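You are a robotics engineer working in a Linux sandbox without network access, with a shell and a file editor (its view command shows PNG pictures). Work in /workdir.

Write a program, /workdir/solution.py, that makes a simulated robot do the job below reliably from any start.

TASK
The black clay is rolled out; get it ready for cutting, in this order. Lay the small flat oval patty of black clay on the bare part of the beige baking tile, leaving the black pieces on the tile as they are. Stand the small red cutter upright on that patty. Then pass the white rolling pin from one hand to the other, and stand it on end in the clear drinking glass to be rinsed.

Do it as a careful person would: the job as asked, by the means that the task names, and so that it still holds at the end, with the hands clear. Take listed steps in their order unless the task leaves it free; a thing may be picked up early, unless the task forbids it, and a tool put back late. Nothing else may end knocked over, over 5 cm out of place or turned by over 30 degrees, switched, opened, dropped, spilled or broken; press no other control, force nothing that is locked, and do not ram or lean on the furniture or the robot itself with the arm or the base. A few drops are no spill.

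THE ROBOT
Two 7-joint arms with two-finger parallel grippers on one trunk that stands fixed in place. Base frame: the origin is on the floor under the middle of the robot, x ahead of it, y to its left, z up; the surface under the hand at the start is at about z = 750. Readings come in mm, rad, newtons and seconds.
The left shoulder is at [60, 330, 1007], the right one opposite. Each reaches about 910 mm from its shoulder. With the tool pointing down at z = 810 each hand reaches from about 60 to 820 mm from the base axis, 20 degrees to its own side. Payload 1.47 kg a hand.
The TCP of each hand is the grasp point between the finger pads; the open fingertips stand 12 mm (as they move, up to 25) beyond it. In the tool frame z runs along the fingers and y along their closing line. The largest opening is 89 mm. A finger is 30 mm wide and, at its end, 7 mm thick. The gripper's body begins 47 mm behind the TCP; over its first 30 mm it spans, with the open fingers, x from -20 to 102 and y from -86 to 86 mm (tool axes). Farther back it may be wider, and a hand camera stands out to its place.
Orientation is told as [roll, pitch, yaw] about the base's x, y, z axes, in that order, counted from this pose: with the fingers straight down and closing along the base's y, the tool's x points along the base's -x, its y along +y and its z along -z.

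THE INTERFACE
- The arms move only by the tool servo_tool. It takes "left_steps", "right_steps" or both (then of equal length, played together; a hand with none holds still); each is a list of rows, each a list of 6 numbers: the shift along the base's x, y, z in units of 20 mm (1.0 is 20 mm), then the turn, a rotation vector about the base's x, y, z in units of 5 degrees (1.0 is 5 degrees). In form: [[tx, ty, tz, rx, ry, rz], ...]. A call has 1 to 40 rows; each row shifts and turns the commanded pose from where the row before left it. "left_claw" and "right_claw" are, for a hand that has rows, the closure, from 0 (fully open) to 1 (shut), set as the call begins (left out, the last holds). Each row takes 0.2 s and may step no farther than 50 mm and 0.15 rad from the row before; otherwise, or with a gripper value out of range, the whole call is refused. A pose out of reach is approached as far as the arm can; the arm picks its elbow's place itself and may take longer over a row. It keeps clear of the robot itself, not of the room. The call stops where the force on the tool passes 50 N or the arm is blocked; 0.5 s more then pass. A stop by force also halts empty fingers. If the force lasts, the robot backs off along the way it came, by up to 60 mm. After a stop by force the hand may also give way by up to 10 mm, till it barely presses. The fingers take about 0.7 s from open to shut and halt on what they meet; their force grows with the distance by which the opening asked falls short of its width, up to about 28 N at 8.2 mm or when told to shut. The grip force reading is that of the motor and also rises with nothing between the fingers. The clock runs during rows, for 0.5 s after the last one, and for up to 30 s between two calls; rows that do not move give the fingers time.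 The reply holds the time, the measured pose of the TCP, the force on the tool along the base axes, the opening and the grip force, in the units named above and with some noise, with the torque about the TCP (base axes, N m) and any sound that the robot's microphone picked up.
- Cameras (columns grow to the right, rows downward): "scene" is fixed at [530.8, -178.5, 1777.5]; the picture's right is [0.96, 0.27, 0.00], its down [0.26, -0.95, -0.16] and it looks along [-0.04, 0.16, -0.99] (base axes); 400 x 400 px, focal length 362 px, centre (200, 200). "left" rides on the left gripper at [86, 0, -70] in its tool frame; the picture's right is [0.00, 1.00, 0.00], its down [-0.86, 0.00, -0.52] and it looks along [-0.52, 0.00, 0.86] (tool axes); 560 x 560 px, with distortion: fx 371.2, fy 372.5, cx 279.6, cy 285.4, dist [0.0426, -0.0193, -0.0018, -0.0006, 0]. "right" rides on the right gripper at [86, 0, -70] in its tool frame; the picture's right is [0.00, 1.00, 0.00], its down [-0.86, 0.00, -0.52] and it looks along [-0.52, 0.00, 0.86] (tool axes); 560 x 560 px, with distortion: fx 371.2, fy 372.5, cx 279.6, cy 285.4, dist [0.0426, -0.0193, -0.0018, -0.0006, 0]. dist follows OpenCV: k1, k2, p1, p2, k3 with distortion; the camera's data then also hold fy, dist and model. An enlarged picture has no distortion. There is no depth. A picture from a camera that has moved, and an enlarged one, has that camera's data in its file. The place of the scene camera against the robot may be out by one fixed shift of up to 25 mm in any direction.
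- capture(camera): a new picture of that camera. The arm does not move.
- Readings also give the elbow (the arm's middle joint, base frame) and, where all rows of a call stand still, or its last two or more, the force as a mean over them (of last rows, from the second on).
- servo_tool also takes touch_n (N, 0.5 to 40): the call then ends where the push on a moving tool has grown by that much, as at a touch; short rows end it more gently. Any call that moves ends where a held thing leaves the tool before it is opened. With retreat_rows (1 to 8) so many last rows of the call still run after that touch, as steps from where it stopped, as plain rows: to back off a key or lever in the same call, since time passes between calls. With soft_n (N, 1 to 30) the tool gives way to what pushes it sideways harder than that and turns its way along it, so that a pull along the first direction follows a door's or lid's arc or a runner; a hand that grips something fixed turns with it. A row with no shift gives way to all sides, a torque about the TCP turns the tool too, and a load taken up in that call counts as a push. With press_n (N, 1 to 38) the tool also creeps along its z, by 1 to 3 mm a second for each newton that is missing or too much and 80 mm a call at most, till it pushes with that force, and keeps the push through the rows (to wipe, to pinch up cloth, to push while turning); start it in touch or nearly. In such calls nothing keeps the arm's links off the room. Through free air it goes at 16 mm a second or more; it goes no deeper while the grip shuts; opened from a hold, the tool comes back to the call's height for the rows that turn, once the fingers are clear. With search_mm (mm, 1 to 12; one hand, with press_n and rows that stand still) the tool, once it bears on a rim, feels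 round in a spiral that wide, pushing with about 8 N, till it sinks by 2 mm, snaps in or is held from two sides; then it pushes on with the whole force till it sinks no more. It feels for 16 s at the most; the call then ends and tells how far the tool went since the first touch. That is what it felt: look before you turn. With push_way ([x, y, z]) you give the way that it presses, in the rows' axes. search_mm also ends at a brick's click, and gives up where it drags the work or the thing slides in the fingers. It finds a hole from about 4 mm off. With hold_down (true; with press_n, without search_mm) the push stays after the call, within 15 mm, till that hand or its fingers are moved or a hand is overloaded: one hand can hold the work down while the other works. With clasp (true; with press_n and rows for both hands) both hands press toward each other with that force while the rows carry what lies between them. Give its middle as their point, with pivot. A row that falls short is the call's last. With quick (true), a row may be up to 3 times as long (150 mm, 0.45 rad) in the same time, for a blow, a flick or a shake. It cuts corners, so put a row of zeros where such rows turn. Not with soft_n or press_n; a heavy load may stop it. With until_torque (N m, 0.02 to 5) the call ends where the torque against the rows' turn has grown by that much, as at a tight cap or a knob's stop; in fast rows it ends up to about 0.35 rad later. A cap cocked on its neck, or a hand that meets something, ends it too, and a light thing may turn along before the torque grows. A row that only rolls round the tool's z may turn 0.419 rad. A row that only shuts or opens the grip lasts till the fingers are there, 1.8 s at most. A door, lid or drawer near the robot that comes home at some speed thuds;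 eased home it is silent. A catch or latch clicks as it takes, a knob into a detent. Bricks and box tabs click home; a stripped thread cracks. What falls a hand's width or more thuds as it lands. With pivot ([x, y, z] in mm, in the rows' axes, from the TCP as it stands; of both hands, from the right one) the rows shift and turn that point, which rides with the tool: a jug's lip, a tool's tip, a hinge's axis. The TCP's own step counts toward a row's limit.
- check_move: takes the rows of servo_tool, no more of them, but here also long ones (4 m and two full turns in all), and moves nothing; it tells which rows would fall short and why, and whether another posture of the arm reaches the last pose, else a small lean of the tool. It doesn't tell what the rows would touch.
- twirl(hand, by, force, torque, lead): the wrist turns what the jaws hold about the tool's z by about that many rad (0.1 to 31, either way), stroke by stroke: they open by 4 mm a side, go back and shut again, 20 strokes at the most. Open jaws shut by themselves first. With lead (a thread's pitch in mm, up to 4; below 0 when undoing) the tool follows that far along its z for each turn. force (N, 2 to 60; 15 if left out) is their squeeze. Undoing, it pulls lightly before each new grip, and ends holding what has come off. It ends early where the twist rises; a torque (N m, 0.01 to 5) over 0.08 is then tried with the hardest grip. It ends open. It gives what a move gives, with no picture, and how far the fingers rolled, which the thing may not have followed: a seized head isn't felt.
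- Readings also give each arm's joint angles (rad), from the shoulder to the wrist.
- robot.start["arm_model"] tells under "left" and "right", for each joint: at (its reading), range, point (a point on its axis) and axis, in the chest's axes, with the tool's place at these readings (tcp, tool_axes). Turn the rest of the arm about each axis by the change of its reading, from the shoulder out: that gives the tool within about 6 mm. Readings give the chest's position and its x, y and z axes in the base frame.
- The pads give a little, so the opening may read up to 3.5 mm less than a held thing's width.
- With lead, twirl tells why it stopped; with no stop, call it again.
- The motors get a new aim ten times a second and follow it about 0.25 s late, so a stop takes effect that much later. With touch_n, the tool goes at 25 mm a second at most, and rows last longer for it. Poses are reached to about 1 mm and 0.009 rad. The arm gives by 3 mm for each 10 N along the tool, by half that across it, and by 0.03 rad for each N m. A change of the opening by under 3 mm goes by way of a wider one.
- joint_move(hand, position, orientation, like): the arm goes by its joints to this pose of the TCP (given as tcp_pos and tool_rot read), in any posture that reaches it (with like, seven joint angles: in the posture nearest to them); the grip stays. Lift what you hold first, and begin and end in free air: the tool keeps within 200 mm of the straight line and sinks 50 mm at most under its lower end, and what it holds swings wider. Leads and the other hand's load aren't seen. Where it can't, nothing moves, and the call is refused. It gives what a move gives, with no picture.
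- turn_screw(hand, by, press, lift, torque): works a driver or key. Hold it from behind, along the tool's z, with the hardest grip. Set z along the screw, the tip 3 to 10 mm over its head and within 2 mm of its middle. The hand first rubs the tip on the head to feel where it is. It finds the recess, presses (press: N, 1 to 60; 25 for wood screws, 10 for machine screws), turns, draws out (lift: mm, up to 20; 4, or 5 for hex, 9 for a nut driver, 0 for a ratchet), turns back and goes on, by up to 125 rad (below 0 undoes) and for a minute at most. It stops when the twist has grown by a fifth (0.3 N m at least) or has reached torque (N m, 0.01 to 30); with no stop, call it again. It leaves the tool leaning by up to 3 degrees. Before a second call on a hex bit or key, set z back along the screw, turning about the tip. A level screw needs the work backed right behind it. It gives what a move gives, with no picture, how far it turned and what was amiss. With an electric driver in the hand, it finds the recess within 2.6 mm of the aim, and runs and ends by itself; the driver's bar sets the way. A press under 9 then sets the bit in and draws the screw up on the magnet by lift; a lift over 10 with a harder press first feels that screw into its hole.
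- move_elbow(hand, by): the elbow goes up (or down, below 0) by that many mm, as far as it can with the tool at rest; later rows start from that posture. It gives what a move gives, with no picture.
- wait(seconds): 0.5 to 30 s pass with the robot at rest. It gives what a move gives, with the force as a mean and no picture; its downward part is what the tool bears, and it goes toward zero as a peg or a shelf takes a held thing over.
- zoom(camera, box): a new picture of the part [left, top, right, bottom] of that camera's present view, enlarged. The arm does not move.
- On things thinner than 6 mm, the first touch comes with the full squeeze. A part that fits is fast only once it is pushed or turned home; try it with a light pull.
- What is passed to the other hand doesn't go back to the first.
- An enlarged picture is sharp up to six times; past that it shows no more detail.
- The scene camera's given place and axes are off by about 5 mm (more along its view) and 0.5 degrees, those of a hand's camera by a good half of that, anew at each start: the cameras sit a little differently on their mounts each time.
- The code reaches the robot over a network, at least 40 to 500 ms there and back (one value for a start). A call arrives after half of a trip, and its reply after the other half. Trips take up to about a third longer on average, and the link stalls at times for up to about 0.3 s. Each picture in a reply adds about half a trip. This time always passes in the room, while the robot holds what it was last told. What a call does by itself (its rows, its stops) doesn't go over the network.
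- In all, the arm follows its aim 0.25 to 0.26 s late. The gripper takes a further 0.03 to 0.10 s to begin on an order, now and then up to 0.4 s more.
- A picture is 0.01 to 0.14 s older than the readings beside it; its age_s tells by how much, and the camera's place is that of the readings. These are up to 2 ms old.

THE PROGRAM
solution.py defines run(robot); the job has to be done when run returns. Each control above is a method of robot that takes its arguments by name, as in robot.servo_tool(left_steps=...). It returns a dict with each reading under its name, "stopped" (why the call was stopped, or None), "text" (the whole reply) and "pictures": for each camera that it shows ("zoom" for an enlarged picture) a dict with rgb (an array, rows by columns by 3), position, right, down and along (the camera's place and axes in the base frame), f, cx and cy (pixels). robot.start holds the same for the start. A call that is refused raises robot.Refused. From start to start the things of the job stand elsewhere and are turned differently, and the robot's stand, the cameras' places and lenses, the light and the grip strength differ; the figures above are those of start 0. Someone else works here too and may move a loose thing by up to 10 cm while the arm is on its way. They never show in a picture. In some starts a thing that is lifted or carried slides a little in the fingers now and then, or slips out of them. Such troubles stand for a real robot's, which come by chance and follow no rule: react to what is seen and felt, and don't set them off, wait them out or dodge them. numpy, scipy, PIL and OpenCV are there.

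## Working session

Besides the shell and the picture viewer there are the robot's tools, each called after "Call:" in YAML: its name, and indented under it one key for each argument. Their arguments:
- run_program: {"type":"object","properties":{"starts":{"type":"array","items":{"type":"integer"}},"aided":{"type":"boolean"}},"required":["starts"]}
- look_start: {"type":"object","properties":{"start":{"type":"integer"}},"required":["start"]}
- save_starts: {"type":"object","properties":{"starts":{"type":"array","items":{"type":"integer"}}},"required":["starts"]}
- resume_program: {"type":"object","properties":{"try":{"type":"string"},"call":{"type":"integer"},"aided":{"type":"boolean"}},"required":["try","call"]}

Start 0 reads:
time_s: 0.0
left_tcp_pos: [318.2, 37.0, 1162.2]
left_tool_rot: [0.0, 0.0, 0.0]
left_wrist_force: [-0.6, 0.6, -0.2]
left_moment: [0.01, 0.01, 0.0]
left_opening: 89.0
left_gripper_force: 0.0
left_joint angles: [0.766, -0.248, 0.068, 1.737, 0.016, 1.653, -2.309]
left_elbow: [42.6, 341.0, 1302.0]
right_tcp_pos: [365.9, -370.0, 1152.0]
right_tool_rot: [0.0, 0.0, 0.0]
right_wrist_force: [-0.7, -0.9, -1.1]
right_moment: [-0.01, -0.02, 0.0]
right_opening: 88.7
right_gripper_force: 0.0
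right_joint angles: [-1.068, -0.682, 0.559, 1.972, 0.347, 1.761, 2.594]
right_elbow: [12.8, -188.3, 1260.7]
chest position: [-0.1, 0.0, 1007.1]
chest axes: [[1.0, 0.0, 0.0], [0.0, 1.0, 0.0], [0.0, 0.0, 1.0]]
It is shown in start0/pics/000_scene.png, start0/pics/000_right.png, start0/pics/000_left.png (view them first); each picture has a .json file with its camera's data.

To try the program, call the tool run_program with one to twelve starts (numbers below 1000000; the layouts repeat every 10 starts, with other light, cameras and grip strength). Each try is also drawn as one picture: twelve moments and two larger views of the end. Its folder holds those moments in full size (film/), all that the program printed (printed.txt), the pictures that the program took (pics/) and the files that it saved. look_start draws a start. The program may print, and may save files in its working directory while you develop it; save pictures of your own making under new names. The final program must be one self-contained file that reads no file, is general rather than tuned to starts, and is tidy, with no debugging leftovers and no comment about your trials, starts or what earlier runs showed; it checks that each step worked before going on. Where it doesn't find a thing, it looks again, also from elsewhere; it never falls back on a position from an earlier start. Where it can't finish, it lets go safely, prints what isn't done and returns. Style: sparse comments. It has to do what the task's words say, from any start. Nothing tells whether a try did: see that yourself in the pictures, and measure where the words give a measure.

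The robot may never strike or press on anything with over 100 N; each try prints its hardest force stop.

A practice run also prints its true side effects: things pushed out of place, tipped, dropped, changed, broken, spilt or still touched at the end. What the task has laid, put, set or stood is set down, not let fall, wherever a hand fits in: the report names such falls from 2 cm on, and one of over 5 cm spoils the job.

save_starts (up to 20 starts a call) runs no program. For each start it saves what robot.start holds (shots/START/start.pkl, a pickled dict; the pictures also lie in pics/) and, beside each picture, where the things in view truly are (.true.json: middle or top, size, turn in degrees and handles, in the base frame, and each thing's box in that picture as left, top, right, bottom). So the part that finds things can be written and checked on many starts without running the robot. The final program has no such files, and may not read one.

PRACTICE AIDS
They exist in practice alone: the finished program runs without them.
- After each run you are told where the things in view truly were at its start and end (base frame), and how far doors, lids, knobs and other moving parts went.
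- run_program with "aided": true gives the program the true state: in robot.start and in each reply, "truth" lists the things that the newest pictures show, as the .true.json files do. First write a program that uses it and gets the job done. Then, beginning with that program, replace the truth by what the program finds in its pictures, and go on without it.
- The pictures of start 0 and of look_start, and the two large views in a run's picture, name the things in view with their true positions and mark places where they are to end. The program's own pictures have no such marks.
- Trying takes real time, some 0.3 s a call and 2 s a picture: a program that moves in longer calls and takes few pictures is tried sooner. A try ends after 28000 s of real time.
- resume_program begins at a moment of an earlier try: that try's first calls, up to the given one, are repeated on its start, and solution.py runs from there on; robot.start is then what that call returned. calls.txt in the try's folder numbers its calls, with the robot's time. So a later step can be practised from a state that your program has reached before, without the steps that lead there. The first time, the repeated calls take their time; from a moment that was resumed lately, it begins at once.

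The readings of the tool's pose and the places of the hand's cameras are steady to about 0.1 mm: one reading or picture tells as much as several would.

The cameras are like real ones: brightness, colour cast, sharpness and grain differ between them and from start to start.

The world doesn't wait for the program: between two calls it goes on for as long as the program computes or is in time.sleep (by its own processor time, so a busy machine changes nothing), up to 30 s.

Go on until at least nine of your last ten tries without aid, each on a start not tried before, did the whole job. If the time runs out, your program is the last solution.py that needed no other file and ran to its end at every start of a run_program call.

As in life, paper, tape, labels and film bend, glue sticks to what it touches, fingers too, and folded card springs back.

```bash
cd /workdir; ls -laR . | head -50; cat start0/pics/*.json; nproc; free -g; python3 -c "import cv2, scipy, numpy; print(cv2.__version__, scipy.__version__, numpy.__version__)"
```

```text
.:
total 16
drwxr-xr-x  4 agent agent 4096 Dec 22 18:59 .
drwxr-xr-x 22 root  root  4096 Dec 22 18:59 ..
drwxr-xr-x  2 agent agent 4096 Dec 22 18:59 pics
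drwxr-xr-x  3 agent agent 4096 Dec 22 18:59 start0

./pics:
total 8
drwxr-xr-x 2 agent agent 4096 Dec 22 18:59 .
drwxr-xr-x 4 agent agent 4096 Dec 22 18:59 ..

./start0:
total 12
drwxr-xr-x 3 agent agent 4096 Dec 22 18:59 .
drwxr-xr-x 4 agent agent 4096 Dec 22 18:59 ..
drwxr-xr-x 2 agent agent 4096 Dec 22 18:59 pics

./start0/pics:
total 1108
drwxr-xr-x 2 agent agent   4096 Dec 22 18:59 .
drwxr-xr-x 3 agent agent   4096 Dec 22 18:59 ..
-rw-r--r-- 1 agent agent    272 Jan  1  1970 000_left.json
-rw-r--r-- 1 agent agent 423620 Jan  1  1970 000_left.png
-rw-r--r-- 1 agent agent    274 Jan  1  1970 000_right.json
-rw-r--r-- 1 agent agent 409250 Jan  1  1970 000_right.png
-rw-r--r-- 1 agent agent    196 Jan  1  1970 000_scene.json
-rw-r--r-- 1 agent agent 275478 Jan  1  1970 000_scene.png
{"position": [233.0, 36.7, 1231.8], "right": [0.0011, 1.0, 0.0012], "down": [0.8564, -0.0016, 0.5164], "along": [0.5164, 0.0004, -0.8564], "f": 371.2, "cx": 279.6, "cy": 285.4, "fy": 372.5, "dist": [0.0426, -0.0193, -0.0018, -0.0006, 0], "model": "radial", "age_s": 0.028}{"position": [279.1, -369.8, 1222.5], "right": [0.0011, 1.0, 0.0011], "down": [0.8565, -0.0016, 0.5162], "along": [0.5162, 0.0004, -0.8565], "f": 371.2, "cx": 279.6, "cy": 285.4, "fy": 372.5, "dist": [0.0426, -0.0193, -0.0018, -0.0006, 0], "model": "radial", "age_s": 0.045}{"position": [530.8, -178.5, 1777.5], "right": [0.9636, 0.2673, 0.0], "down": [0.2637, -0.9507, -0.1632], "along": [-0.0436, 0.1573, -0.9866], "f": 361.8, "cx": 200.0, "cy": 200.0, "age_s": 0.103}2
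               total        used        free      shared  buff/cache   available
Mem:               3           0           3           0           0           3
Swap:              0           0           0
4.12.0 1.16.1 2.3.5
```

View /workdir/start0/pics/000_scene.png

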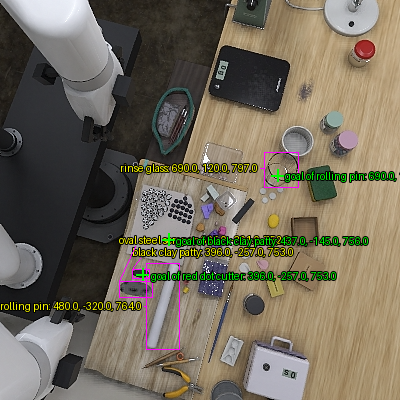

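View /workdir/start0/pics/000_right.png

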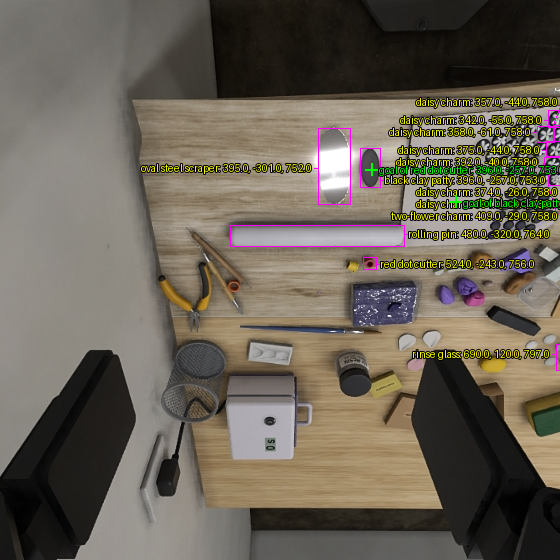

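View /workdir/start0/pics/000_left.png

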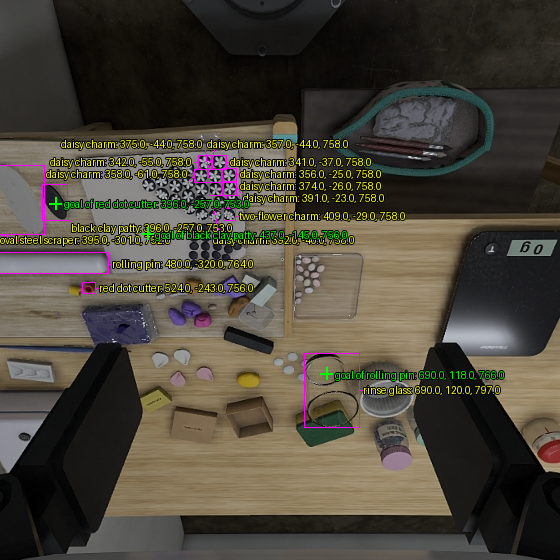

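Call:
save_starts:
  starts: [0,1,2,3,4,5,6,7,8,9,10,11,12,13,14,15,16,17,18,19]

```text
shots/0: start.pkl, pics/000_scene.true.json, pics/000_right.true.json, pics/000_left.true.json
shots/1: start.pkl, pics/000_scene.true.json, pics/000_right.true.json, pics/000_left.true.json
shots/2: start.pkl, pics/000_scene.true.json, pics/000_right.true.json, pics/000_left.true.json
shots/3: start.pkl, pics/000_scene.true.json, pics/000_right.true.json, pics/000_left.true.json
shots/4: start.pkl, pics/000_scene.true.json, pics/000_right.true.json, pics/000_left.true.json
shots/5: start.pkl, pics/000_scene.true.json, pics/000_right.true.json, pics/000_left.true.json
shots/6: start.pkl, pics/000_scene.true.json, pics/000_right.true.json, pics/000_left.true.json
shots/7: start.pkl, pics/000_scene.true.json, pics/000_right.true.json, pics/000_left.true.json
shots/8: start.pkl, pics/000_scene.true.json, pics/000_right.true.json, pics/000_left.true.json
shots/9: start.pkl, pics/000_scene.true.json, pics/000_right.true.json, pics/000_left.true.json
shots/10: start.pkl, pics/000_scene.true.json, pics/000_right.true.json, pics/000_left.true.json
shots/11: start.pkl, pics/000_scene.true.json, pics/000_right.true.json, pics/000_left.true.json
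shots/12: start.pkl, pics/000_scene.true.json, pics/000_right.true.json, pics/000_left.true.json
shots/13: start.pkl, pics/000_scene.true.json, pics/000_right.true.json, pics/000_left.true.json
shots/14: start.pkl, pics/000_scene.true.json, pics/000_right.true.json, pics/000_left.true.json
shots/15: start.pkl, pics/000_scene.true.json, pics/000_right.true.json, pics/000_left.true.json
shots/16: start.pkl, pics/000_scene.true.json, pics/000_right.true.json, pics/000_left.true.json
shots/17: start.pkl, pics/000_scene.true.json, pics/000_right.true.json, pics/000_left.true.json
shots/18: start.pkl, pics/000_scene.true.json, pics/000_right.true.json, pics/000_left.true.json
shots/19: start.pkl, pics/000_scene.true.json, pics/000_right.true.json, pics/000_left.true.json
```

```bash
cd /workdir; ls shots/0 shots/0/pics; cat shots/0/pics/000_scene.true.json; echo; cat shots/0/pics/000_right.true.json | head -c 3000; echo; python3 -c "
import pickle
d=pickle.load(open('shots/0/start.pkl','rb'))
for k,v in d.items():
    if k=='pictures':
        for c,p in v.items(): print(c,{a:(b if a!='rgb' else b.shape) for a,b in p.items()})
    else: print(repr(k),v)
"
```

```text
shots/0:
pics
start.pkl

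shots/0/pics:
000_left.json
000_left.png
000_left.true.json
000_right.json
000_right.png
000_right.true.json
000_scene.json
000_scene.png
000_scene.true.json
{"time_s": 0.0, "things": [{"name": "black clay patty", "centre": [396.0, -257.0, 753.0], "corners": [[417.0, -259.0, 753.0], [414.0, -247.0, 753.0], [376.0, -254.0, 754.0], [377.0, -266.0, 753.0]], "top_z": 756.0, "box": [132, 269, 149, 278]}, {"name": "baking tile", "top": [437.0, -145.0, 756.0], "size": [90.0, 100.0], "yaw": -90.0}, {"name": "red dot cutter", "centre": [524.0, -243.0, 756.0], "size": [18.0, 13.0, 13.0], "yaw": -90.0, "tilt": 0, "foot_top_z": [750.0, 763.0]}, {"name": "rolling pin", "centre": [480.0, -320.0, 764.0], "size": [225.0, 28.0, 28.0], "yaw": -90.0, "tilt": 0, "foot_top_z": [750.0, 778.0], "box": [146, 263, 179, 349]}, {"name": "rinse glass", "centre": [690.0, 120.0, 797.0], "size": [80.0, 78.0, 92.0], "yaw": -179.0, "tilt": 3, "foot_top_z": [749.0, 845.0], "box": [264, 152, 298, 187]}, {"name": "oval steel scraper", "centre": [395.0, -301.0, 752.0], "size": [92.0, 39.0, 4.0], "yaw": 8.0, "tilt": 0, "foot_top_z": [750.0, 754.0], "box": [119, 281, 152, 297]}, {"name": "daisy charm", "centre": [356.0, -25.0, 758.0], "size": [16.0, 16.0, 4.0], "yaw": -90.0, "tilt": 0, "foot_top_z": [756.0, 760.0]}, {"name": "daisy charm", "centre": [341.0, -37.0, 758.0], "size": [16.0, 16.0, 4.0], "yaw": -90.0, "tilt": 0, "foot_top_z": [756.0, 760.0]}, {"name": "daisy charm", "centre": [374.0, -26.0, 758.0], "size": [16.0, 16.0, 4.0], "yaw": -90.0, "tilt": 0, "foot_top_z": [756.0, 760.0]}, {"name": "daisy charm", "centre": [357.0, -44.0, 758.0], "size": [16.0, 16.0, 4.0], "yaw": -90.0, "tilt": 0, "foot_top_z": [756.0, 760.0]}, {"name": "daisy charm", "centre": [391.0, -23.0, 758.0], "size": [16.0, 16.0, 4.0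], "yaw": -90.0, "tilt": 0, "foot_top_z": [756.0, 760.0]}, {"name": "daisy charm", "centre": [342.0, -55.0, 758.0], "size": [16.0, 16.0, 4.0], "yaw": -90.0, "tilt": 0, "foot_top_z": [756.0, 760.0]}, {"name": "daisy charm", "centre": [375.0, -44.0, 758.0], "size": [16.0, 16.0, 4.0], "yaw": -90.0, "tilt": 0, "foot_top_z": [756.0, 760.0]}, {"name": "daisy charm", "centre": [358.0, -61.0, 758.0], "size": [16.0, 16.0, 4.0], "yaw": -90.0, "tilt": 0, "foot_top_z": [756.0, 760.0]}, {"name": "daisy charm", "centre": [392.0, -40.0, 758.0], "size": [16.0, 16.0, 4.0], "yaw": -90.0, "tilt": 0, "foot_top_z": [756.0, 760.0]}, {"name": "two-flower charm", "centre": [409.0, -29.0, 758.0], "size": [16.0, 16.0, 4.0], "yaw": -160.0, "tilt": 0, "foot_top_z": [756.0, 760.0]}]}
{"time_s": 0.0, "things": [{"name": "black clay patty", "centre": [396.0, -257.0, 753.0], "corners": [[417.0, -259.0, 753.0], [414.0, -247.0, 753.0], [376.0, -254.0, 754.0], [377.0, -266.0, 753.0]], "top_z": 756.0, "box": [360, 148, 380, 187]}, {"name": "baking tile", "top": [437.0, -145.0, 756.0], "size": [90.0, 100.0], "yaw": -90.0}, {"name": "red dot cutter", "centre": [524.0, -243.0, 756.0], "size": [18.0, 13.0, 13.0], "yaw": -90.0, "tilt": 0, "foot_top_z": [750.0, 763.0], "box": [363, 257, 376, 269]}, {"name": "rolling pin", "centre": [480.0, -320.0, 764.0], "size": [225.0, 28.0, 28.0], "yaw": -90.0, "tilt": 0, "foot_top_z": [750.0, 778.0], "box": [230, 225, 404, 246]}, {"name": "rinse glass", "centre": [690.0, 120.0, 797.0], "size": [80.0, 78.0, 92.0], "yaw": -179.0, "tilt": 3, "foot_top_z": [749.0, 845.0], "box": [556, 344, 565, 370]}, {"name": "oval steel scraper", "centre": [395.0, -301.0, 752.0], "size": [92.0, 39.0, 4.0], "yaw": 8.0, "tilt": 0, "foot_top_z": [750.0, 754.0], "box": [318, 128, 350, 204]}, {"name":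 "daisy charm", "centre": [356.0, -25.0, 758.0], "size": [16.0, 16.0, 4.0], "yaw": -90.0, "tilt": 0, "foot_top_z": [756.0, 760.0]}, {"name": "daisy charm", "centre": [341.0, -37.0, 758.0], "size": [16.0, 16.0, 4.0], "yaw": -90.0, "tilt": 0, "foot_top_z": [756.0, 760.0]}, {"name": "daisy charm", "centre": [374.0, -26.0, 758.0], "size": [16.0, 16.0, 4.0], "yaw": -90.0, "tilt": 0, "foot_top_z": [756.0, 760.0], "box": [562, 144, 566, 154]}, {"name": "daisy charm", "centre": [357.0, -44.0, 758.0], "size": [16.0, 16.0, 4.0], "yaw": -90.0, "tilt": 0, "foot_top_z": [756.0, 760.0], "box": [553, 125, 566, 141]}, {"name": "daisy charm", "centre": [391.0, -23.0, 758.0], "size": [16.0, 16.0, 4.0], "yaw": -90.0, "tilt": 0, "foot_top_z": [756.0, 760.0], "box": [560, 157, 566, 170]}, {"name": "daisy charm", "centre": [342.0, -55.0, 758.0], "size": [16.0, 16.0, 4.0], "yaw": -90.0, "tilt": 0, "foot_top_z": [756.0, 760.0], "box": [548, 110, 564, 127]}, {"name": "daisy charm", "centre": [375.0, -44.0, 758.0], "size": [16.0, 16.0, 4.0], "yaw": -90.0, "tilt": 0, "foot_top_z": [756.0, 760.0], "box": [546, 141, 563, 156]}, {"name": "daisy charm", "centre": [358.0, -61.0, 758.0], "size": [16.0, 16.0, 4.0], "yaw": -90.0, "tilt": 0, "foot_top_z": [756.0, 760.0], "box": [537, 126, 554, 142]}, {"name": "daisy charm", "centre": [392.0, -40.0, 758.0], "size": [16.0, 16.0, 4.0], "yaw": -90.0, "tilt": 0, "foot_top_z": [756.0, 760.0], "box": [544, 157, 560, 171]}, {"name": "two-flower charm", "centre": [409.0, -29.0, 758.0], "size": [16.0, 16.0, 4.0], "yaw": -160.0, "tilt": 0, "foot_top_z": [756.0, 760.0], "box": [548, 172, 563, 185]}]}
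'stopped' None
'text' time_s: 0.0
left_tcp_pos: [318.2, 37.0, 1162.2]
left_tool_rot: [0.0, 0.0, 0.0]
left_wrist_force: [-0.6, 0.6, -0.2]
left_moment: [0.01, 0.01, 0.0]
left_opening: 89.0
left_gripper_force: 0.0
left_joint angles: [0.766, -0.248, 0.068, 1.737, 0.016, 1.653, -2.309]
left_elbow: [42.6, 341.0, 1302.0]
right_tcp_pos: [365.9, -370.0, 1152.0]
right_tool_rot: [0.0, 0.0, 0.0]
right_wrist_force: [-0.7, -0.9, -1.1]
right_moment: [-0.01, -0.02, 0.0]
right_opening: 88.7
right_gripper_force: 0.0
right_joint angles: [-1.068, -0.682, 0.559, 1.972, 0.347, 1.761, 2.594]
right_elbow: [12.8, -188.3, 1260.7]
chest position: [-0.1, 0.0, 1007.1]
chest axes: [[1.0, 0.0, 0.0], [0.0, 1.0, 0.0], [0.0, 0.0, 1.0]]
'time_s' 0.0
'left_tcp_pos' [318.2, 37.0, 1162.2]
'left_tool_rot' [0.0, 0.0, 0.0]
'left_wrist_force' [-0.6, 0.6, -0.2]
'left_moment' [0.01, 0.01, 0.0]
'left_opening' 89.0
'left_gripper_force' 0.0
'left_joint angles' [0.766, -0.248, 0.068, 1.737, 0.016, 1.653, -2.309]
'left_elbow' [42.6, 341.0, 1302.0]
'right_tcp_pos' [365.9, -370.0, 1152.0]
'right_tool_rot' [0.0, 0.0, 0.0]
'right_wrist_force' [-0.7, -0.9, -1.1]
'right_moment' [-0.01, -0.02, 0.0]
'right_opening' 88.7
'right_gripper_force' 0.0
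'right_joint angles' [-1.068, -0.682, 0.559, 1.972, 0.347, 1.761, 2.594]
'right_elbow' [12.8, -188.3, 1260.7]
'chest position' [-0.1, 0.0, 1007.1]
'chest axes' [[1.0, 0.0, 0.0], [0.0, 1.0, 0.0], [0.0, 0.0, 1.0]]
scene {'position': array([ 530.8, -178.5, 1777.5]), 'right': array([0.9636, 0.2673, 0.    ]), 'down': array([ 0.2637, -0.9507, -0.1632]), 'along': array([-0.0436,  0.1573, -0.9866]), 'f': 361.8, 'cx': 200.0, 'cy': 200.0, 'age_s': 0.103, 'rgb': (400, 400, 3)}
right {'position': array([ 279.1, -369.8, 1222.5]), 'right': array([0.0011, 1.    , 0.0011]), 'down': array([ 0.8565, -0.0016,  0.5162]), 'along': array([ 5.162e-01,  4.000e-04, -8.565e-01]), 'f': 371.2, 'cx': 279.6, 'cy': 285.4, 'fy': 372.5, 'dist': array([ 0.0426, -0.0193, -0.0018, -0.0006,  0.    ]), 'model': 'radial', 'age_s': 0.045, 'rgb': (560, 560, 3)}
left {'position': array([ 233. ,   36.7, 1231.8]), 'right': array([0.0011, 1.    , 0.0012]), 'down': array([ 0.8564, -0.0016,  0.5164]), 'along': array([ 5.164e-01,  4.000e-04, -8.564e-01]), 'f': 371.2, 'cx': 279.6, 'cy': 285.4, 'fy': 372.5, 'dist': array([ 0.0426, -0.0193, -0.0018, -0.0006,  0.    ]), 'model': 'radial', 'age_s': 0.028, 'rgb': (560, 560, 3)}
'arm_model' {'left': {'at': [0.76568, -0.24731, 0.06737, 1.73573, 0.01658, 1.65248, -2.30925], 'range': [[-3.05433, 3.05433], [-2.02458, 2.05949], [-3.05433, 3.05433], [-0.05236, 3.15905], [-3.05433, 3.05433], [-1.65806, 3.10669], [-3.05433, 3.05433]], 'point': [[60.0, 330.0, 0.0], [60.0, 330.0, 0.0], [8.3, 379.7, 284.1], [42.5, 342.0, 296.9], [267.0, 93.3, 402.1], [267.0, 93.3, 402.1], [318.2, 37.1, 305.1]], 'axis': [[0.0, 0.0, -1.0], [0.693, 0.7209, 0.0], [0.1764, -0.1696, -0.9696], [0.7385, 0.674, 0.0165], [-0.6709, 0.7371, -0.0816], [0.7395, 0.6731, 0.0], [0.0, 0.0, 1.0]], 'slides': [False, False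, False, False, False, False, False], 'tcp': [318.2, 37.1, 155.3], 'tool_axes': [[-1.0, 0.0001, 0.0], [0.0001, 1.0, 0.0], [0.0, 0.0, -1.0]]}, 'right': {'at': [-1.06832, -0.68207, 0.55885, 1.97135, 0.34715, 1.76139, 2.59356], 'range': [[-3.05433, 3.05433], [-2.02458, 2.05949], [-3.05433, 3.05433], [-0.05236, 3.15905], [-3.05433, 3.05433], [-1.65806, 3.10669], [-3.05433, 3.05433]], 'point': [[60.0, -330.0, 0.0], [60.0, -330.0, 0.0], [-28.9, -168.1, 227.5], [12.1, -185.0, 255.5], [301.1, -330.5, 391.9], [301.1, -330.5, 391.9], [366.0, -370.1, 294.9]], 'axis': [[0.0, 0.0, 1.0], [0.8764, 0.4816, 0.0], [-0.3036, 0.5525, 0.7763], [0.5449, 0.769, -0.3342], [0.8381, -0.5115, 0.1894], [0.521, 0.8536, -0.0001], [-0.0001, -0.0001, -1.0]], 'slides': [False, False, False, False, False, False, False], 'tcp': [366.0, -370.1, 145.1], 'tool_axes': [[-1.0, -0.0001, 0.0001], [-0.0001, 1.0, -0.0001], [-0.0001, -0.0001, -1.0]]}}
```

```bash
cd /workdir; mkdir -p tmp; cat > tmp/summ.py <<'E'
import json,pickle,sys
for s in range(20):
    T={}
    for c in ('scene','left','right'):
        for t in json.load(open(f'shots/{s}/pics/000_{c}.true.json'))['things']:
            T.setdefault(t['name'],t)
    d=pickle.load(open(f'shots/{s}/start.pkl','rb'))
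    print('---',s,d['left_tcp_pos'],d['right_tcp_pos'],d['left_tool_rot'],d['right_tool_rot'],d['chest position'],d['pictures']['scene']['position'], d['pictures']['scene']['f'],d['pictures']['left']['f'])
    for n,t in T.items():
        if 'charm' in n and 'two' not in n: continue
        print('   ',n,{k:v for k,v in t.items() if k not in('name','box')})
E
python3 tmp/summ.py | head -150
python3 -c "
from PIL import Image
for c in ('scene','left','right'):
  ims=[Image.open(f'shots/{s}/pics/000_{c}.png').convert('RGB') for s in range(10)]
  w=ims[0].width
  M=Image.new('RGB',(w*4,w*3))
  for i,im in enumerate(ims): M.paste(im,((i%4)*w,(i//4)*w))
  M.save(f'tmp/m_{c}.png')
"
```

```text
--- 0 [318.2, 37.0, 1162.2] [365.9, -370.0, 1152.0] [0.0, 0.0, 0.0] [0.0, 0.0, 0.0] [-0.1, 0.0, 1007.1] [ 530.8 -178.5 1777.5] 361.8 371.2
    black clay patty {'centre': [396.0, -257.0, 753.0], 'corners': [[417.0, -259.0, 753.0], [414.0, -247.0, 753.0], [376.0, -254.0, 754.0], [377.0, -266.0, 753.0]], 'top_z': 756.0}
    baking tile {'top': [437.0, -145.0, 756.0], 'size': [90.0, 100.0], 'yaw': -90.0}
    red dot cutter {'centre': [524.0, -243.0, 756.0], 'size': [18.0, 13.0, 13.0], 'yaw': -90.0, 'tilt': 0, 'foot_top_z': [750.0, 763.0]}
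    rolling pin {'centre': [480.0, -320.0, 764.0], 'size': [225.0, 28.0, 28.0], 'yaw': -90.0, 'tilt': 0, 'foot_top_z': [750.0, 778.0]}
    rinse glass {'centre': [690.0, 120.0, 797.0], 'size': [80.0, 78.0, 92.0], 'yaw': -179.0, 'tilt': 3, 'foot_top_z': [749.0, 845.0]}
    oval steel scraper {'centre': [395.0, -301.0, 752.0], 'size': [92.0, 39.0, 4.0], 'yaw': 8.0, 'tilt': 0, 'foot_top_z': [750.0, 754.0]}
    two-flower charm {'centre': [409.0, -29.0, 758.0], 'size': [16.0, 16.0, 4.0], 'yaw': -160.0, 'tilt': 0, 'foot_top_z': [756.0, 760.0]}
--- 1 [486.9, 80.5, 1144.6] [315.7, -231.9, 1141.6] [0.0, 0.0, 0.0] [0.0, 0.0, 0.0] [0.0, 0.1, 1006.9] [ 574.2    9.5 1759. ] 355.2 371.2
    black clay patty {'centre': [496.0, -257.0, 753.0], 'corners': [[516.0, -259.0, 753.0], [514.0, -248.0, 753.0], [476.0, -254.0, 754.0], [477.0, -267.0, 753.0]], 'top_z': 756.0}
    baking tile {'top': [537.0, -145.0, 756.0], 'size': [90.0, 100.0], 'yaw': -90.0}
    red dot cutter {'centre': [624.0, -243.0, 756.0], 'size': [18.0, 13.0, 13.0], 'yaw': -90.0, 'tilt': 0, 'foot_top_z': [750.0, 763.0]}
    rolling pin {'centre': [581.0, -344.0, 764.0], 'size': [225.0, 28.0, 28.0], 'yaw': 1.0, 'tilt': 0, 'foot_top_z': [750.0, 778.0]}
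    rinse glass {'centre': [770.0, 130.0, 796.0], 'size': [80.0, 78.0, 92.0], 'yaw': -90.0, 'tilt': 0, 'foot_top_z': [750.0, 842.0]}
    cream clay bead {'centre': [577.0, 91.0, 753.0], 'size': [11.0, 10.0, 4.0], 'yaw': -80.0, 'tilt': 0, 'foot_top_z': [751.0, 755.0]}
    pink clay bead {'centre': [579.0, 78.0, 753.0], 'size': [14.0, 10.0, 4.0], 'yaw': -105.0, 'tilt': 0, 'foot_top_z': [751.0, 755.0]}
    two-flower charm {'centre': [509.0, -29.0, 758.0], 'size': [16.0, 16.0, 4.0], 'yaw': -160.0, 'tilt': 0, 'foot_top_z': [756.0, 760.0]}
    small white clay bead {'centre': [582.0, 67.0, 753.0], 'size': [8.0, 8.0, 4.0], 'yaw': -90.0, 'tilt': 0, 'foot_top_z': [751.0, 755.0]}
    plain black clay disc {'centre': [556.0, -21.0, 758.0], 'corners': [[562.0, -19.0, 756.0], [554.0, -15.0, 756.0], [550.0, -22.0, 758.0], [558.0, -26.0, 758.0]], 'top_z': 759.0}
--- 2 [387.6, 55.1, 1059.0] [386.9, -254.1, 1120.8] [0.0, 0.0, 0.0] [0.0, 0.0, 0.0] [0.2, 0.1, 1007.0] [ 561.6  -56.6 1856. ] 343.8 371.2
    black clay patty {'centre': [396.0, -257.0, 753.0], 'corners': [[416.0, -259.0, 753.0], [414.0, -248.0, 753.0], [376.0, -254.0, 754.0], [377.0, -267.0, 753.0]], 'top_z': 756.0}
    baking tile {'top': [437.0, -145.0, 756.0], 'size': [90.0, 100.0], 'yaw': -90.0}
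    red dot cutter {'centre': [524.0, -243.0, 756.0], 'size': [18.0, 13.0, 13.0], 'yaw': -90.0, 'tilt': 0, 'foot_top_z': [750.0, 763.0]}
    rolling pin {'centre': [480.0, -320.0, 764.0], 'size': [225.0, 28.0, 28.0], 'yaw': -90.0, 'tilt': 0, 'foot_top_z': [750.0, 778.0]}
    rinse glass {'centre': [707.0, 321.0, 796.0], 'size': [80.0, 78.0, 92.0], 'yaw': 5.0, 'tilt': 0, 'foot_top_z': [750.0, 842.0]}
    two-flower charm {'centre': [409.0, -29.0, 758.0], 'size': [16.0, 16.0, 4.0], 'yaw': -160.0, 'tilt': 0, 'foot_top_z': [756.0, 760.0]}
    plain black clay disc {'centre': [433.0, -35.0, 758.0], 'corners': [[439.0, -34.0, 758.0], [432.0, -29.0, 758.0], [427.0, -36.0, 756.0], [434.0, -41.0, 756.0]], 'top_z': 759.0}
--- 3 [318.6, 33.2, 1162.9] [448.6, -362.9, 1112.3] [0.0, 0.0, 0.0] [0.0, 0.0, 0.0] [-0.1, 0.1, 1007.0] [ 524.1  -18.4 1782.7] 391.7 371.2
    black clay patty {'centre': [446.0, -207.0, 753.0], 'corners': [[467.0, -209.0, 753.0], [464.0, -197.0, 753.0], [426.0, -204.0, 754.0], [427.0, -216.0, 753.0]], 'top_z': 756.0}
    baking tile {'top': [487.0, -95.0, 756.0], 'size': [90.0, 100.0], 'yaw': -90.0}
    red dot cutter {'centre': [574.0, -193.0, 756.0], 'size': [18.0, 13.0, 13.0], 'yaw': -90.0, 'tilt': 0, 'foot_top_z': [750.0, 763.0]}
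    rolling pin {'centre': [476.0, -316.0, 764.0], 'size': [225.0, 28.0, 28.0], 'yaw': 176.0, 'tilt': 0, 'foot_top_z': [750.0, 778.0]}
    rinse glass {'centre': [720.0, 180.0, 796.0], 'size': [80.0, 78.0, 92.0], 'yaw': -90.0, 'tilt': 0, 'foot_top_z': [750.0, 842.0]}
    oval steel scraper {'centre': [445.0, -251.0, 752.0], 'size': [92.0, 39.0, 4.0], 'yaw': 8.0, 'tilt': 0, 'foot_top_z': [750.0, 754.0]}
    ball stylus {'centre': [570.0, -403.0, 755.0], 'size': [128.0, 9.0, 9.0], 'yaw': 41.0, 'tilt': 0, 'foot_top_z': [750.0, 759.0]}
    needle tool {'centre': [606.0, -404.0, 754.0], 'size': [133.0, 8.0, 8.0], 'yaw': 25.0, 'tilt': 0, 'foot_top_z': [750.0, 758.0]}
    orange ring cutter {'centre': [612.0, -386.0, 755.0], 'size': [18.0, 17.0, 10.0], 'yaw': -90.0, 'tilt': 0, 'foot_top_z': [750.0, 759.0]}
    chain-nose pliers {'centre': [636.0, -440.0, 756.0], 'size': [41.0, 124.0, 13.0], 'yaw': -90.0, 'tilt': 0, 'foot_top_z': [750.0, 763.0]}
    yellow dot cutter {'centre': [581.0, -216.0, 756.0], 'size': [13.0, 16.0, 13.0], 'yaw': -105.0, 'tilt': 90, 'foot_top_z': [750.0, 763.0]}
    pliers handle {'centre': [634.0, -472.0, 756.0], 'moves': 'turns', 'axis': [0.0, 0.0, -1.0], 'pivot': [663.0, -450.0, 756.0], 'now': -0.0, 'shut_open': [0.0, 14.0]}
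--- 4 [381.2, 89.7, 1082.3] [383.4, -326.4, 1103.2] [0.0, 0.0, 0.0] [0.0, 0.0, 0.0] [-0.2, 0.1, 1006.9] [ 402.3   40.5 1771.3] 364.7 371.2
    black clay patty {'centre': [396.0, -207.0, 753.0], 'corners': [[417.0, -209.0, 753.0], [414.0, -197.0, 753.0], [376.0, -204.0, 754.0], [377.0, -216.0, 753.0]], 'top_z': 756.0}
    baking tile {'top': [437.0, -95.0, 756.0], 'size': [90.0, 100.0], 'yaw': -90.0}
    red dot cutter {'centre': [524.0, -193.0, 756.0], 'size': [18.0, 13.0, 13.0], 'yaw': -90.0, 'tilt': 0, 'foot_top_z': [750.0, 763.0]}
    rolling pin {'centre': [475.0, -324.0, 764.0], 'size': [225.0, 28.0, 28.0], 'yaw': -2.0, 'tilt': 0, 'foot_top_z': [750.0, 778.0]}
    rinse glass {'centre': [670.0, 180.0, 796.0], 'size': [80.0, 78.0, 92.0], 'yaw': -90.0, 'tilt': 0, 'foot_top_z': [750.0, 842.0]}
    two-flower charm {'centre': [409.0, 21.0, 758.0], 'size': [16.0, 16.0, 4.0], 'yaw': -160.0, 'tilt': 0, 'foot_top_z': [756.0, 760.0]}
    plain black clay disc {'centre': [433.0, 15.0, 758.0], 'corners': [[439.0, 16.0, 758.0], [432.0, 21.0, 758.0], [427.0, 14.0, 756.0], [434.0, 9.0, 756.0]], 'top_z': 759.0}
--- 5 [380.9, 90.4, 1081.4] [399.5, -233.7, 1107.1] [0.0, 0.0, 0.0] [0.0, 0.0, 0.0] [-0.1, -0.2, 1007.0] [1317.    43.1 1143.7] 443.5 371.2
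    black clay patty {'centre': [496.0, -207.0, 753.0], 'corners': [[516.0, -209.0, 753.0], [514.0, -198.0, 753.0], [476.0, -204.0, 754.0], [477.0, -217.0, 753.0]], 'top_z': 756.0}
    baking tile {'top': [537.0, -95.0, 756.0], 'size': [90.0, 100.0], 'yaw': -90.0}
    red dot cutter {'centre': [624.0, -193.0, 756.0], 'size': [18.0, 13.0, 13.0], 'yaw': -90.0, 'tilt': 0, 'foot_top_z': [750.0, 763.0]}
    rolling pin {'centre': [513.0, -306.0, 764.0], 'size': [225.0, 28.0, 28.0], 'yaw': 178.0, 'tilt': 0, 'foot_top_z': [750.0, 778.0]}
    rinse glass {'centre': [770.0, 180.0, 796.0], 'size': [80.0, 78.0, 92.0], 'yaw': -90.0, 'tilt': 0, 'foot_top_z': [750.0, 842.0]}
--- 6 [481.1, 94.8, 1053.9] [445.6, -245.5, 1088.4] [0.0, 0.0, 0.0] [0.0, 0.0, 0.0] [0.0, 0.0, 1007.2] [ 558.2   79.9 1844.8] 347.2 371.2
    black clay patty {'centre': [396.0, -207.0, 753.0], 'corners': [[416.0, -209.0, 753.0], [414.0, -198.0, 753.0], [376.0, -204.0, 754.0], [377.0, -217.0, 753.0]], 'top_z': 756.0}
    baking tile {'top': [437.0, -95.0, 756.0], 'size': [90.0, 100.0], 'yaw': -90.0}
    red dot cutter {'centre': [524.0, -193.0, 756.0], 'size': [18.0, 13.0, 13.0], 'yaw': -90.0, 'tilt': 0, 'foot_top_z': [750.0, 763.0]}
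    rolling pin {'centre': [430.0, -307.0, 764.0], 'size': [225.0, 28.0, 28.0], 'yaw': -5.0, 'tilt': 0, 'foot_top_z': [750.0, 778.0]}
    rinse glass {'centre': [704.0, 373.0, 796.0], 'size': [80.0, 78.0, 92.0], 'yaw': 178.0, 'tilt': 0, 'foot_top_z': [750.0, 842.0]}
    large white clay block {'centre': [527.0, 68.0, 762.0], 'corners': [[545.0, 63.0, 760.0], [517.0, 85.0, 762.0], [507.0, 74.0, 756.0], [535.0, 51.0, 760.0]], 'top_z': 774.0}
    small white clay bead {'centre': [482.0, 117.0, 753.0], 'size': [8.0, 8.0, 4.0], 'yaw': -90.0, 'tilt': 0, 'foot_top_z': [751.0, 755.0]}
    pink clay bead {'centre': [493.0, 119.0, 753.0], 'size': [14.0, 8.0, 4.0], 'yaw': -138.0, 'tilt': 0, 'foot_top_z': [751.0, 755.0]}
    white spacer bead {'centre': [479.0, 93.0, 751.0], 'size': [5.0, 5.0, 2.0], 'yaw': -90.0, 'tilt': 0, 'foot_top_z': [750.0, 752.0]}
    cream clay bead {'centre': [509.0, 119.0, 753.0], 'size': [13.0, 10.0, 4.0], 'yaw': -120.0, 'tilt': 0, 'foot_top_z': [751.0, 755.0]}
    small white clay block {'centre': [511.0, 47.0, 756.0], 'corners': [[521.0, 52.0, 753.0], [511.0, 60.0, 756.0], [499.0, 39.0, 756.0], [511.0, 34.0, 751.0]], 'top_z': 762.0}
    plain black clay disc {'centre': [456.0, 29.0, 758.0], 'corners': [[462.0, 31.0, 756.0], [454.0, 35.0, 756.0], [450.0, 28.0, 758.0], [458.0, 24.0, 758.0]], 'top_z': 759.0}
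--- 7 [384.3, 75.7, 1144.1] [401.3, -230.8, 1085.4] [0.0, 0.0, 0.0] [0.0, 0.0, 0.0] [-0.0, -0.1, 1007.0] [ 731.4  248.2 1807.2] 362.7 371.2
    black clay patty {'centre': [496.0, -257.0, 753.0], 'corners': [[517.0, -259.0, 753.0], [514.0, -247.0, 753.0], [476.0, -254.0, 754.0], [477.0, -266.0, 753.0]], 'top_z': 756.0}
    baking tile {'top': [537.0, -145.0, 756.0], 'size': [90.0, 100.0], 'yaw': -90.0}
    red dot cutter {'centre': [624.0, -243.0, 756.0], 'size': [18.0, 13.0, 13.0], 'yaw': -90.0, 'tilt': 0, 'foot_top_z': [750.0, 763.0]}
    rolling pin {'centre': [580.0, -320.0, 764.0], 'size': [225.0, 28.0, 28.0], 'yaw': -90.0, 'tilt': 0, 'foot_top_z': [750.0, 778.0]}
    rinse glass {'centre': [808.0, 326.0, 796.0], 'size': [80.0, 78.0, 92.0], 'yaw': -10.0, 'tilt': 0, 'foot_top_z': [750.0, 842.0]}
    oval steel scraper {'centre': [495.0, -301.0, 752.0], 'size': [92.0, 39.0, 4.0], 'yaw': 8.0, 'tilt': 0, 'foot_top_z': [750.0, 754.0]}
    two-flower charm {'centre': [482.0, -114.0, 758.0], 'size': [16.0, 16.0, 4.0], 'yaw': -150.0, 'tilt': 0, 'foot_top_z': [756.0, 760.0]}
--- 8 [388.8, 48.4, 1061.4] [320.2, -225.0, 1162.7] [0.0, 0.0, 0.0] [0.0, 0.0, 0.0] [0.0, 0.0, 1006.9] [1246.3  -71.8 1199.5] 435.3 371.2
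    black clay patty {'centre': [446.0, -257.0, 753.0], 'corners': [[466.0, -259.0, 753.0], [464.0, -248.0, 753.0], [426.0, -254.0, 754.0], [427.0, -267.0, 753.0]], 'top_z': 756.0}
    baking tile {'top': [487.0, -145.0, 756.0], 'size': [90.0, 100.0], 'yaw': -90.0}
    red dot cutter {'centre': [574.0, -243.0, 756.0], 'size': [18.0, 13.0, 13.0], 'yaw': -90.0, 'tilt': 0, 'foot_top_z': [750.0, 763.0]}
    rolling pin {'centre': [468.0, -343.0, 764.0], 'size': [225.0, 28.0, 28.0], 'yaw': -180.0, 'tilt': 0, 'foot_top_z': [750.0, 778.0]}
    rinse glass {'centre': [720.0, 130.0, 796.0], 'size': [80.0, 78.0, 92.0], 'yaw': -90.0, 'tilt': 0, 'foot_top_z': [750.0, 842.0]}
    two-flower charm {'centre': [459.0, -29.0, 758.0], 'size': [16.0, 16.0, 4.0], 'yaw': -160.0, 'tilt': 0, 'foot_top_z': [756.0, 760.0]}
--- 9 [391.5, 10.6, 1128.2] [418.4, -352.0, 1159.3] [0.0, 0.0, 0.0] [0.0, 0.0, 0.0] [-0.1, -0.1, 1007.1] [ 679.6 -198.3 1766.1] 351.2 371.2
    black clay patty {'centre': [496.0, -257.0, 753.0], 'corners': [[517.0, -259.0, 753.0], [514.0, -247.0, 753.0], [476.0, -254.0, 754.0], [477.0, -266.0, 753.0]], 'top_z': 756.0}
    baking tile {'top': [537.0, -145.0, 756.0], 'size': [90.0, 100.0], 'yaw': -90.0}
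    red dot cutter {'centre': [624.0, -243.0, 756.0], 'size': [18.0, 13.0, 13.0], 'yaw': -90.0, 'tilt': 0, 'foot_top_z': [750.0, 763.0]}
    rolling pin {'centre': [580.0, -320.0, 764.0], 'size': [225.0, 28.0, 28.0], 'yaw': -90.0, 'tilt': 0, 'foot_top_z': [750.0, 778.0]}
    rinse glass {'centre': [771.0, 119.0, 797.0], 'size': [80.0, 78.0, 92.0], 'yaw': 178.0, 'tilt': 3, 'foot_top_z': [749.0, 846.0]}
--- 10 [390.0, 34.4, 1086.2] [362.5, -287.6, 1115.9] [0.0, 0.0, 0.0] [0.0, 0.0, 0.0] [0.2, -0.1, 1007.0] [ 684.7 -157.7 1747.5] 420.1 371.2
    black clay patty {'centre': [396.0, -257.0, 753.0], 'corners': [[416.0, -259.0, 753.0], [414.0, -248.0, 753.0], [376.0, -254.0, 754.0], [377.0, -267.0, 753.0]], 'top_z': 756.0}
    baking tile {'top': [437.0, -145.0, 756.0], 'size': [90.0, 100.0], 'yaw': -90.0}
    red dot cutter {'centre': [524.0, -243.0, 756.0], 'size': [18.0, 13.0, 13.0], 'yaw': -90.0, 'tilt': 0, 'foot_top_z': [750.0, 763.0]}
    rolling pin {'centre': [480.0, -320.0, 764.0], 'size': [225.0, 28.0, 28.0], 'yaw': -90.0, 'tilt': 0, 'foot_top_z': [750.0, 778.0]}
    rinse glass {'centre': [690.0, 120.0, 797.0], 'size': [80.0, 78.0, 92.0], 'yaw': -179.0, 'tilt': 3, 'foot_top_z': [749.0, 845.0]}
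    two-flower charm {'centre': [409.0, -29.0, 758.0], 'size': [16.0, 16.0, 4.0], 'yaw': -160.0, 'tilt': 0, 'foot_top_z': [756.0, 760.0]}
    plain black clay disc {'centre': [433.0, -35.0, 758.0], 'corners': [[439.0, -34.0, 758.0], [432.0, -29.0, 758.0], [427.0, -36.0, 756.0], [434.0, -41.0, 756.0]], 'top_z': 759.0}
--- 11 [387.4, 58.1, 1087.1] [359.0, -291.8, 1119.9] [0.0, 0.0, 0.0] [0.0, 0.0, 0.0] [-0.0, 0.1, 1007.2] [1290.9 -291.8 1115.5] 409.8 371.2
    black clay patty {'centre': [496.0, -257.0, 753.0], 'corners': [[516.0, -259.0, 753.0], [514.0, -248.0, 753.0], [476.0, -254.0, 754.0], [477.0, -267.0, 753.0]], 'top_z': 756.0}
    baking tile {'top': [537.0, -145.0, 756.0], 'size': [90.0, 100.0], 'yaw': -90.0}
    red dot cutter {'centre': [624.0, -243.0, 756.0], 'size': [18.0, 13.0, 13.0], 'yaw': -90.0, 'tilt': 0, 'foot_top_z': [750.0, 763.0]}
    rolling pin {'centre': [581.0, -344.0, 764.0], 'size': [225.0, 28.0, 28.0], 'yaw': 1.0, 'tilt': 0, 'foot_top_z': [750.0, 778.0]}
    rinse glass {'centre': [770.0, 130.0, 796.0], 'size': [80.0, 78.0, 92.0], 'yaw': -90.0, 'tilt': 0, 'foot_top_z': [750.0, 842.0]}
--- 12 [383.4, 79.7, 1077.2] [403.5, -336.8, 1130.1] [0.0, 0.0, 0.0] [0.0, 0.0, 0.0] [0.1, -0.0, 1006.9] [ 501.8   54.7 1858.4] 351.5 371.2
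    black clay patty {'centre': [396.0, -257.0, 753.0], 'corners': [[417.0, -259.0, 753.0], [414.0, -247.0, 753.0], [376.0, -254.0, 754.0], [377.0, -266.0, 753.0]], 'top_z': 756.0}
    baking tile {'top': [437.0, -145.0, 756.0], 'size': [90.0, 100.0], 'yaw': -90.0}
    red dot cutter {'centre': [524.0, -243.0, 756.0], 'size': [18.0, 13.0, 13.0], 'yaw': -90.0, 'tilt': 0, 'foot_top_z': [750.0, 763.0]}
    rolling pin {'centre': [480.0, -320.0, 764.0], 'size': [225.0, 28.0, 28.0], 'yaw': -90.0, 'tilt': 0, 'foot_top_z': [750.0, 778.0]}
    rinse glass {'centre': [707.0, 321.0, 796.0], 'size': [80.0, 78.0, 92.0], 'yaw': 5.0, 'tilt': 0, 'foot_top_z': [750.0, 842.0]}
    cream clay bead {'centre': [477.0, 91.0, 753.0], 'size': [11.0, 10.0, 4.0], 'yaw': -80.0, 'tilt': 0, 'foot_top_z': [751.0, 755.0]}
    pink clay bead {'centre': [479.0, 78.0, 753.0], 'size': [14.0, 10.0, 4.0], 'yaw': -105.0, 'tilt': 0, 'foot_top_z': [751.0, 755.0]}
    two-flower charm {'centre': [409.0, -29.0, 758.0], 'size': [16.0, 16.0, 4.0], 'yaw': -160.0, 'tilt': 0, 'foot_top_z': [756.0, 760.0]}
    small white clay bead {'centre': [482.0, 67.0, 753.0], 'size': [8.0, 8.0, 4.0], 'yaw': -90.0, 'tilt': 0, 'foot_top_z': [751.0, 755.0]}
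--- 13 [446.4, 121.3, 1054.6] [350.5, -302.3, 1116.6] [0.0, 0.0, 0.0] [0.0, 0.0, 0.0] [0.0, -0.1, 1006.9] [1022.6  518.7 1176.7] 493.1 371.2
    black clay patty {'centre': [446.0, -207.0, 753.0], 'corners': [[466.0, -209.0, 753.0], [464.0, -198.0, 753.0], [426.0, -204.0, 754.0], [427.0, -217.0, 753.0]], 'top_z': 756.0}
    baking tile {'top': [487.0, -95.0, 756.0], 'size': [90.0, 100.0], 'yaw': -90.0}
    red dot cutter {'centre': [574.0, -193.0, 756.0], 'size': [18.0, 13.0, 13.0], 'yaw': -90.0, 'tilt': 0, 'foot_top_z': [750.0, 763.0]}
    rolling pin {'centre': [476.0, -316.0, 764.0], 'size': [225.0, 28.0, 28.0], 'yaw': 176.0, 'tilt': 0, 'foot_top_z': [750.0, 778.0]}
    rinse glass {'centre': [720.0, 180.0, 796.0], 'size': [80.0, 78.0, 92.0], 'yaw': -90.0, 'tilt': 0, 'foot_top_z': [750.0, 842.0]}
    pink clay bead {'centre': [529.0, 128.0, 753.0], 'size': [14.0, 10.0, 4.0], 'yaw': -105.0, 'tilt': 0, 'foot_top_z': [751.0, 755.0]}
    cream clay bead {'centre': [527.0, 141.0, 753.0], 'size': [11.0, 10.0, 4.0], 'yaw': -80.0, 'tilt': 0, 'foot_top_z': [751.0, 755.0]}
    small white clay bead {'centre': [532.0, 117.0, 753.0], 'size': [8.0, 8.0, 4.0], 'yaw': -90.0, 'tilt': 0, 'foot_top_z': [751.0, 755.0]}
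    two-flower charm {'centre': [459.0, 21.0, 758.0], 'size': [16.0, 16.0, 4.0], 'yaw': -160.0, 'tilt': 0, 'foot_top_z': [756.0, 760.0]}
    white spacer bead {'centre': [529.0, 93.0, 751.0], 'size': [5.0, 5.0, 2.0], 'yaw': -90.0, 'tilt': 0, 'foot_top_z': [750.0, 752.0]}
    plain black clay disc {'centre': [506.0, 29.0, 758.0], 'corners': [[512.0, 31.0, 756.0], [504.0, 35.0, 756.0], [500.0, 28.0, 758.0], [508.0, 24.0, 758.0]], 'top_z': 759.0}
--- 14 [384.9, 71.9, 1145.5] [397.6, -319.9, 1135.9] [0.0, 0.0, 0.0] [0.0, 0.0, 0.0] [-0.1, -0.1, 1007.2] [ 687.  -168.  1726.6] 354.7 371.2
    black clay patty {'centre': [396.0, -207.0, 753.0], 'corners': [[417.0, -209.0, 753.0], [414.0, -197.0, 753.0], [376.0, -204.0, 754.0], [377.0, -216.0, 753.0]], 'top_z': 756.0}
    baking tile {'top': [437.0, -95.0, 756.0], 'size': [90.0, 100.0], 'yaw': -90.0}
    red dot cutter {'centre': [524.0, -193.0, 756.0], 'size': [18.0, 13.0, 13.0], 'yaw': -90.0, 'tilt': 0, 'foot_top_z': [750.0, 763.0]}
    rolling pin {'centre': [475.0, -324.0, 764.0], 'size': [225.0, 28.0, 28.0], 'yaw': -2.0, 'tilt': 0, 'foot_top_z': [750.0, 778.0]}
    rinse glass {'centre': [670.0, 180.0, 796.0], 'size': [80.0, 78.0, 92.0], 'yaw': -90.0, 'tilt': 0, 'foot_top_z': [750.0, 842.0]}
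    oval steel scraper {'centre': [395.0, -251.0, 752.0], 'size': [92.0, 39.0, 4.0], 'yaw': 8.0, 'tilt': 0, 'foot_top_z': [750.0, 754.0]}
    two-flower charm {'centre': [409.0, 21.0, 758.0], 'size': [16.0, 16.0, 4.0], 'yaw': -160.0, 'tilt': 0, 'foot_top_z': [756.0, 760.0]}
    plain black clay disc {'centre': [433.0, 15.0, 758.0], 'corners': [[439.0, 16.0, 758.0], [432.0, 21.0, 758.0], [427.0, 14.0, 756.0], [434.0, 9.0, 756.0]], 'top_z': 759.0}
--- 15 [388.9, 47.5, 1084.5] [427.1, -316.7, 1055.8] [0.0, 0.0, 0.0] [0.0, 0.0, 0.0] [-0.1, -0.0, 1007.0] [ 692.3  -55.4 1759. ] 387.8 371.2
    black clay patty {'centre': [496.0, -207.0, 753.0], 'corners': [[517.0, -209.0, 753.0], [514.0, -197.0, 753.0], [476.0, -204.0, 754.0], [477.0, -216.0, 753.0]], 'top_z': 756.0}
    baking tile {'top': [537.0, -95.0, 756.0], 'size': [90.0, 100.0], 'yaw': -90.0}
    red dot cutter {'centre': [624.0, -193.0, 756.0], 'size': [18.0, 13.0, 13.0], 'yaw': -90.0, 'tilt': 0, 'foot_top_z': [750.0, 763.0]}
    rolling pin {'centre': [513.0, -306.0, 764.0], 'size': [225.0, 28.0, 28.0], 'yaw': 178.0, 'tilt': 0, 'foot_top_z': [750.0, 778.0]}
    rinse glass {'centre': [770.0, 180.0, 796.0], 'size': [80.0, 78.0, 92.0], 'yaw': -90.0, 'tilt': 0, 'foot_top_z': [750.0, 842.0]}
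    oval steel scraper {'centre': [495.0, -251.0, 752.0], 'size': [92.0, 39.0, 4.0], 'yaw': 8.0, 'tilt': 0, 'foot_top_z': [750.0, 754.0]}
--- 16 [387.1, 59.6, 1099.9] [336.7, -200.0, 1135.2] [0.0, 0.0, 0.0] [0.0, 0.0, 0.0] [-0.0, 0.0, 1007.0] [ 607.7   -8.5 1836.4] 323.4 371.2
    black clay patty {'centre': [396.0, -207.0, 753.0], 'corners': [[416.0, -209.0, 753.0], [414.0, -198.0, 753.0], [376.0, -204.0, 754.0], [377.0, -217.0, 753.0]], 'top_z': 756.0}
    baking tile {'top': [437.0, -95.0, 756.0], 'size': [90.0, 100.0], 'yaw': -90.0}
    red dot cutter {'centre': [524.0, -193.0, 756.0], 'size': [18.0, 13.0, 13.0], 'yaw': -90.0, 'tilt': 0, 'foot_top_z': [750.0, 763.0]}
    rolling pin {'centre': [430.0, -307.0, 764.0], 'size': [225.0, 28.0, 28.0], 'yaw': -5.0, 'tilt': 0, 'foot_top_z': [750.0, 778.0]}
    rinse glass {'centre': [704.0, 373.0, 796.0], 'size': [80.0, 78.0, 92.0], 'yaw': 178.0, 'tilt': 0, 'foot_top_z': [750.0, 842.0]}
    two-flower charm {'centre': [409.0, 21.0, 758.0], 'size': [16.0, 16.0, 4.0], 'yaw': -160.0, 'tilt': 0, 'foot_top_z': [756.0, 760.0]}
    plain black clay disc {'centre': [433.0, 15.0, 758.0], 'corners': [[439.0, 16.0, 758.0], [432.0, 21.0, 758.0], [427.0, 14.0, 756.0], [434.0, 9.0, 756.0]], 'top_z': 759.0}
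--- 17 [376.5, 108.4, 1153.1] [407.4, -318.2, 1113.4] [0.0, 0.0, 0.0] [0.0, 0.0, 0.0] [0.1, 0.0, 1007.2] [ 882.7   83.7 1799.2] 362.9 371.2
    black clay patty {'centre': [496.0, -257.0, 753.0], 'corners': [[517.0, -259.0, 753.0], [514.0, -247.0, 753.0], [476.0, -254.0, 754.0], [477.0, -266.0, 753.0]], 'top_z': 756.0}
```

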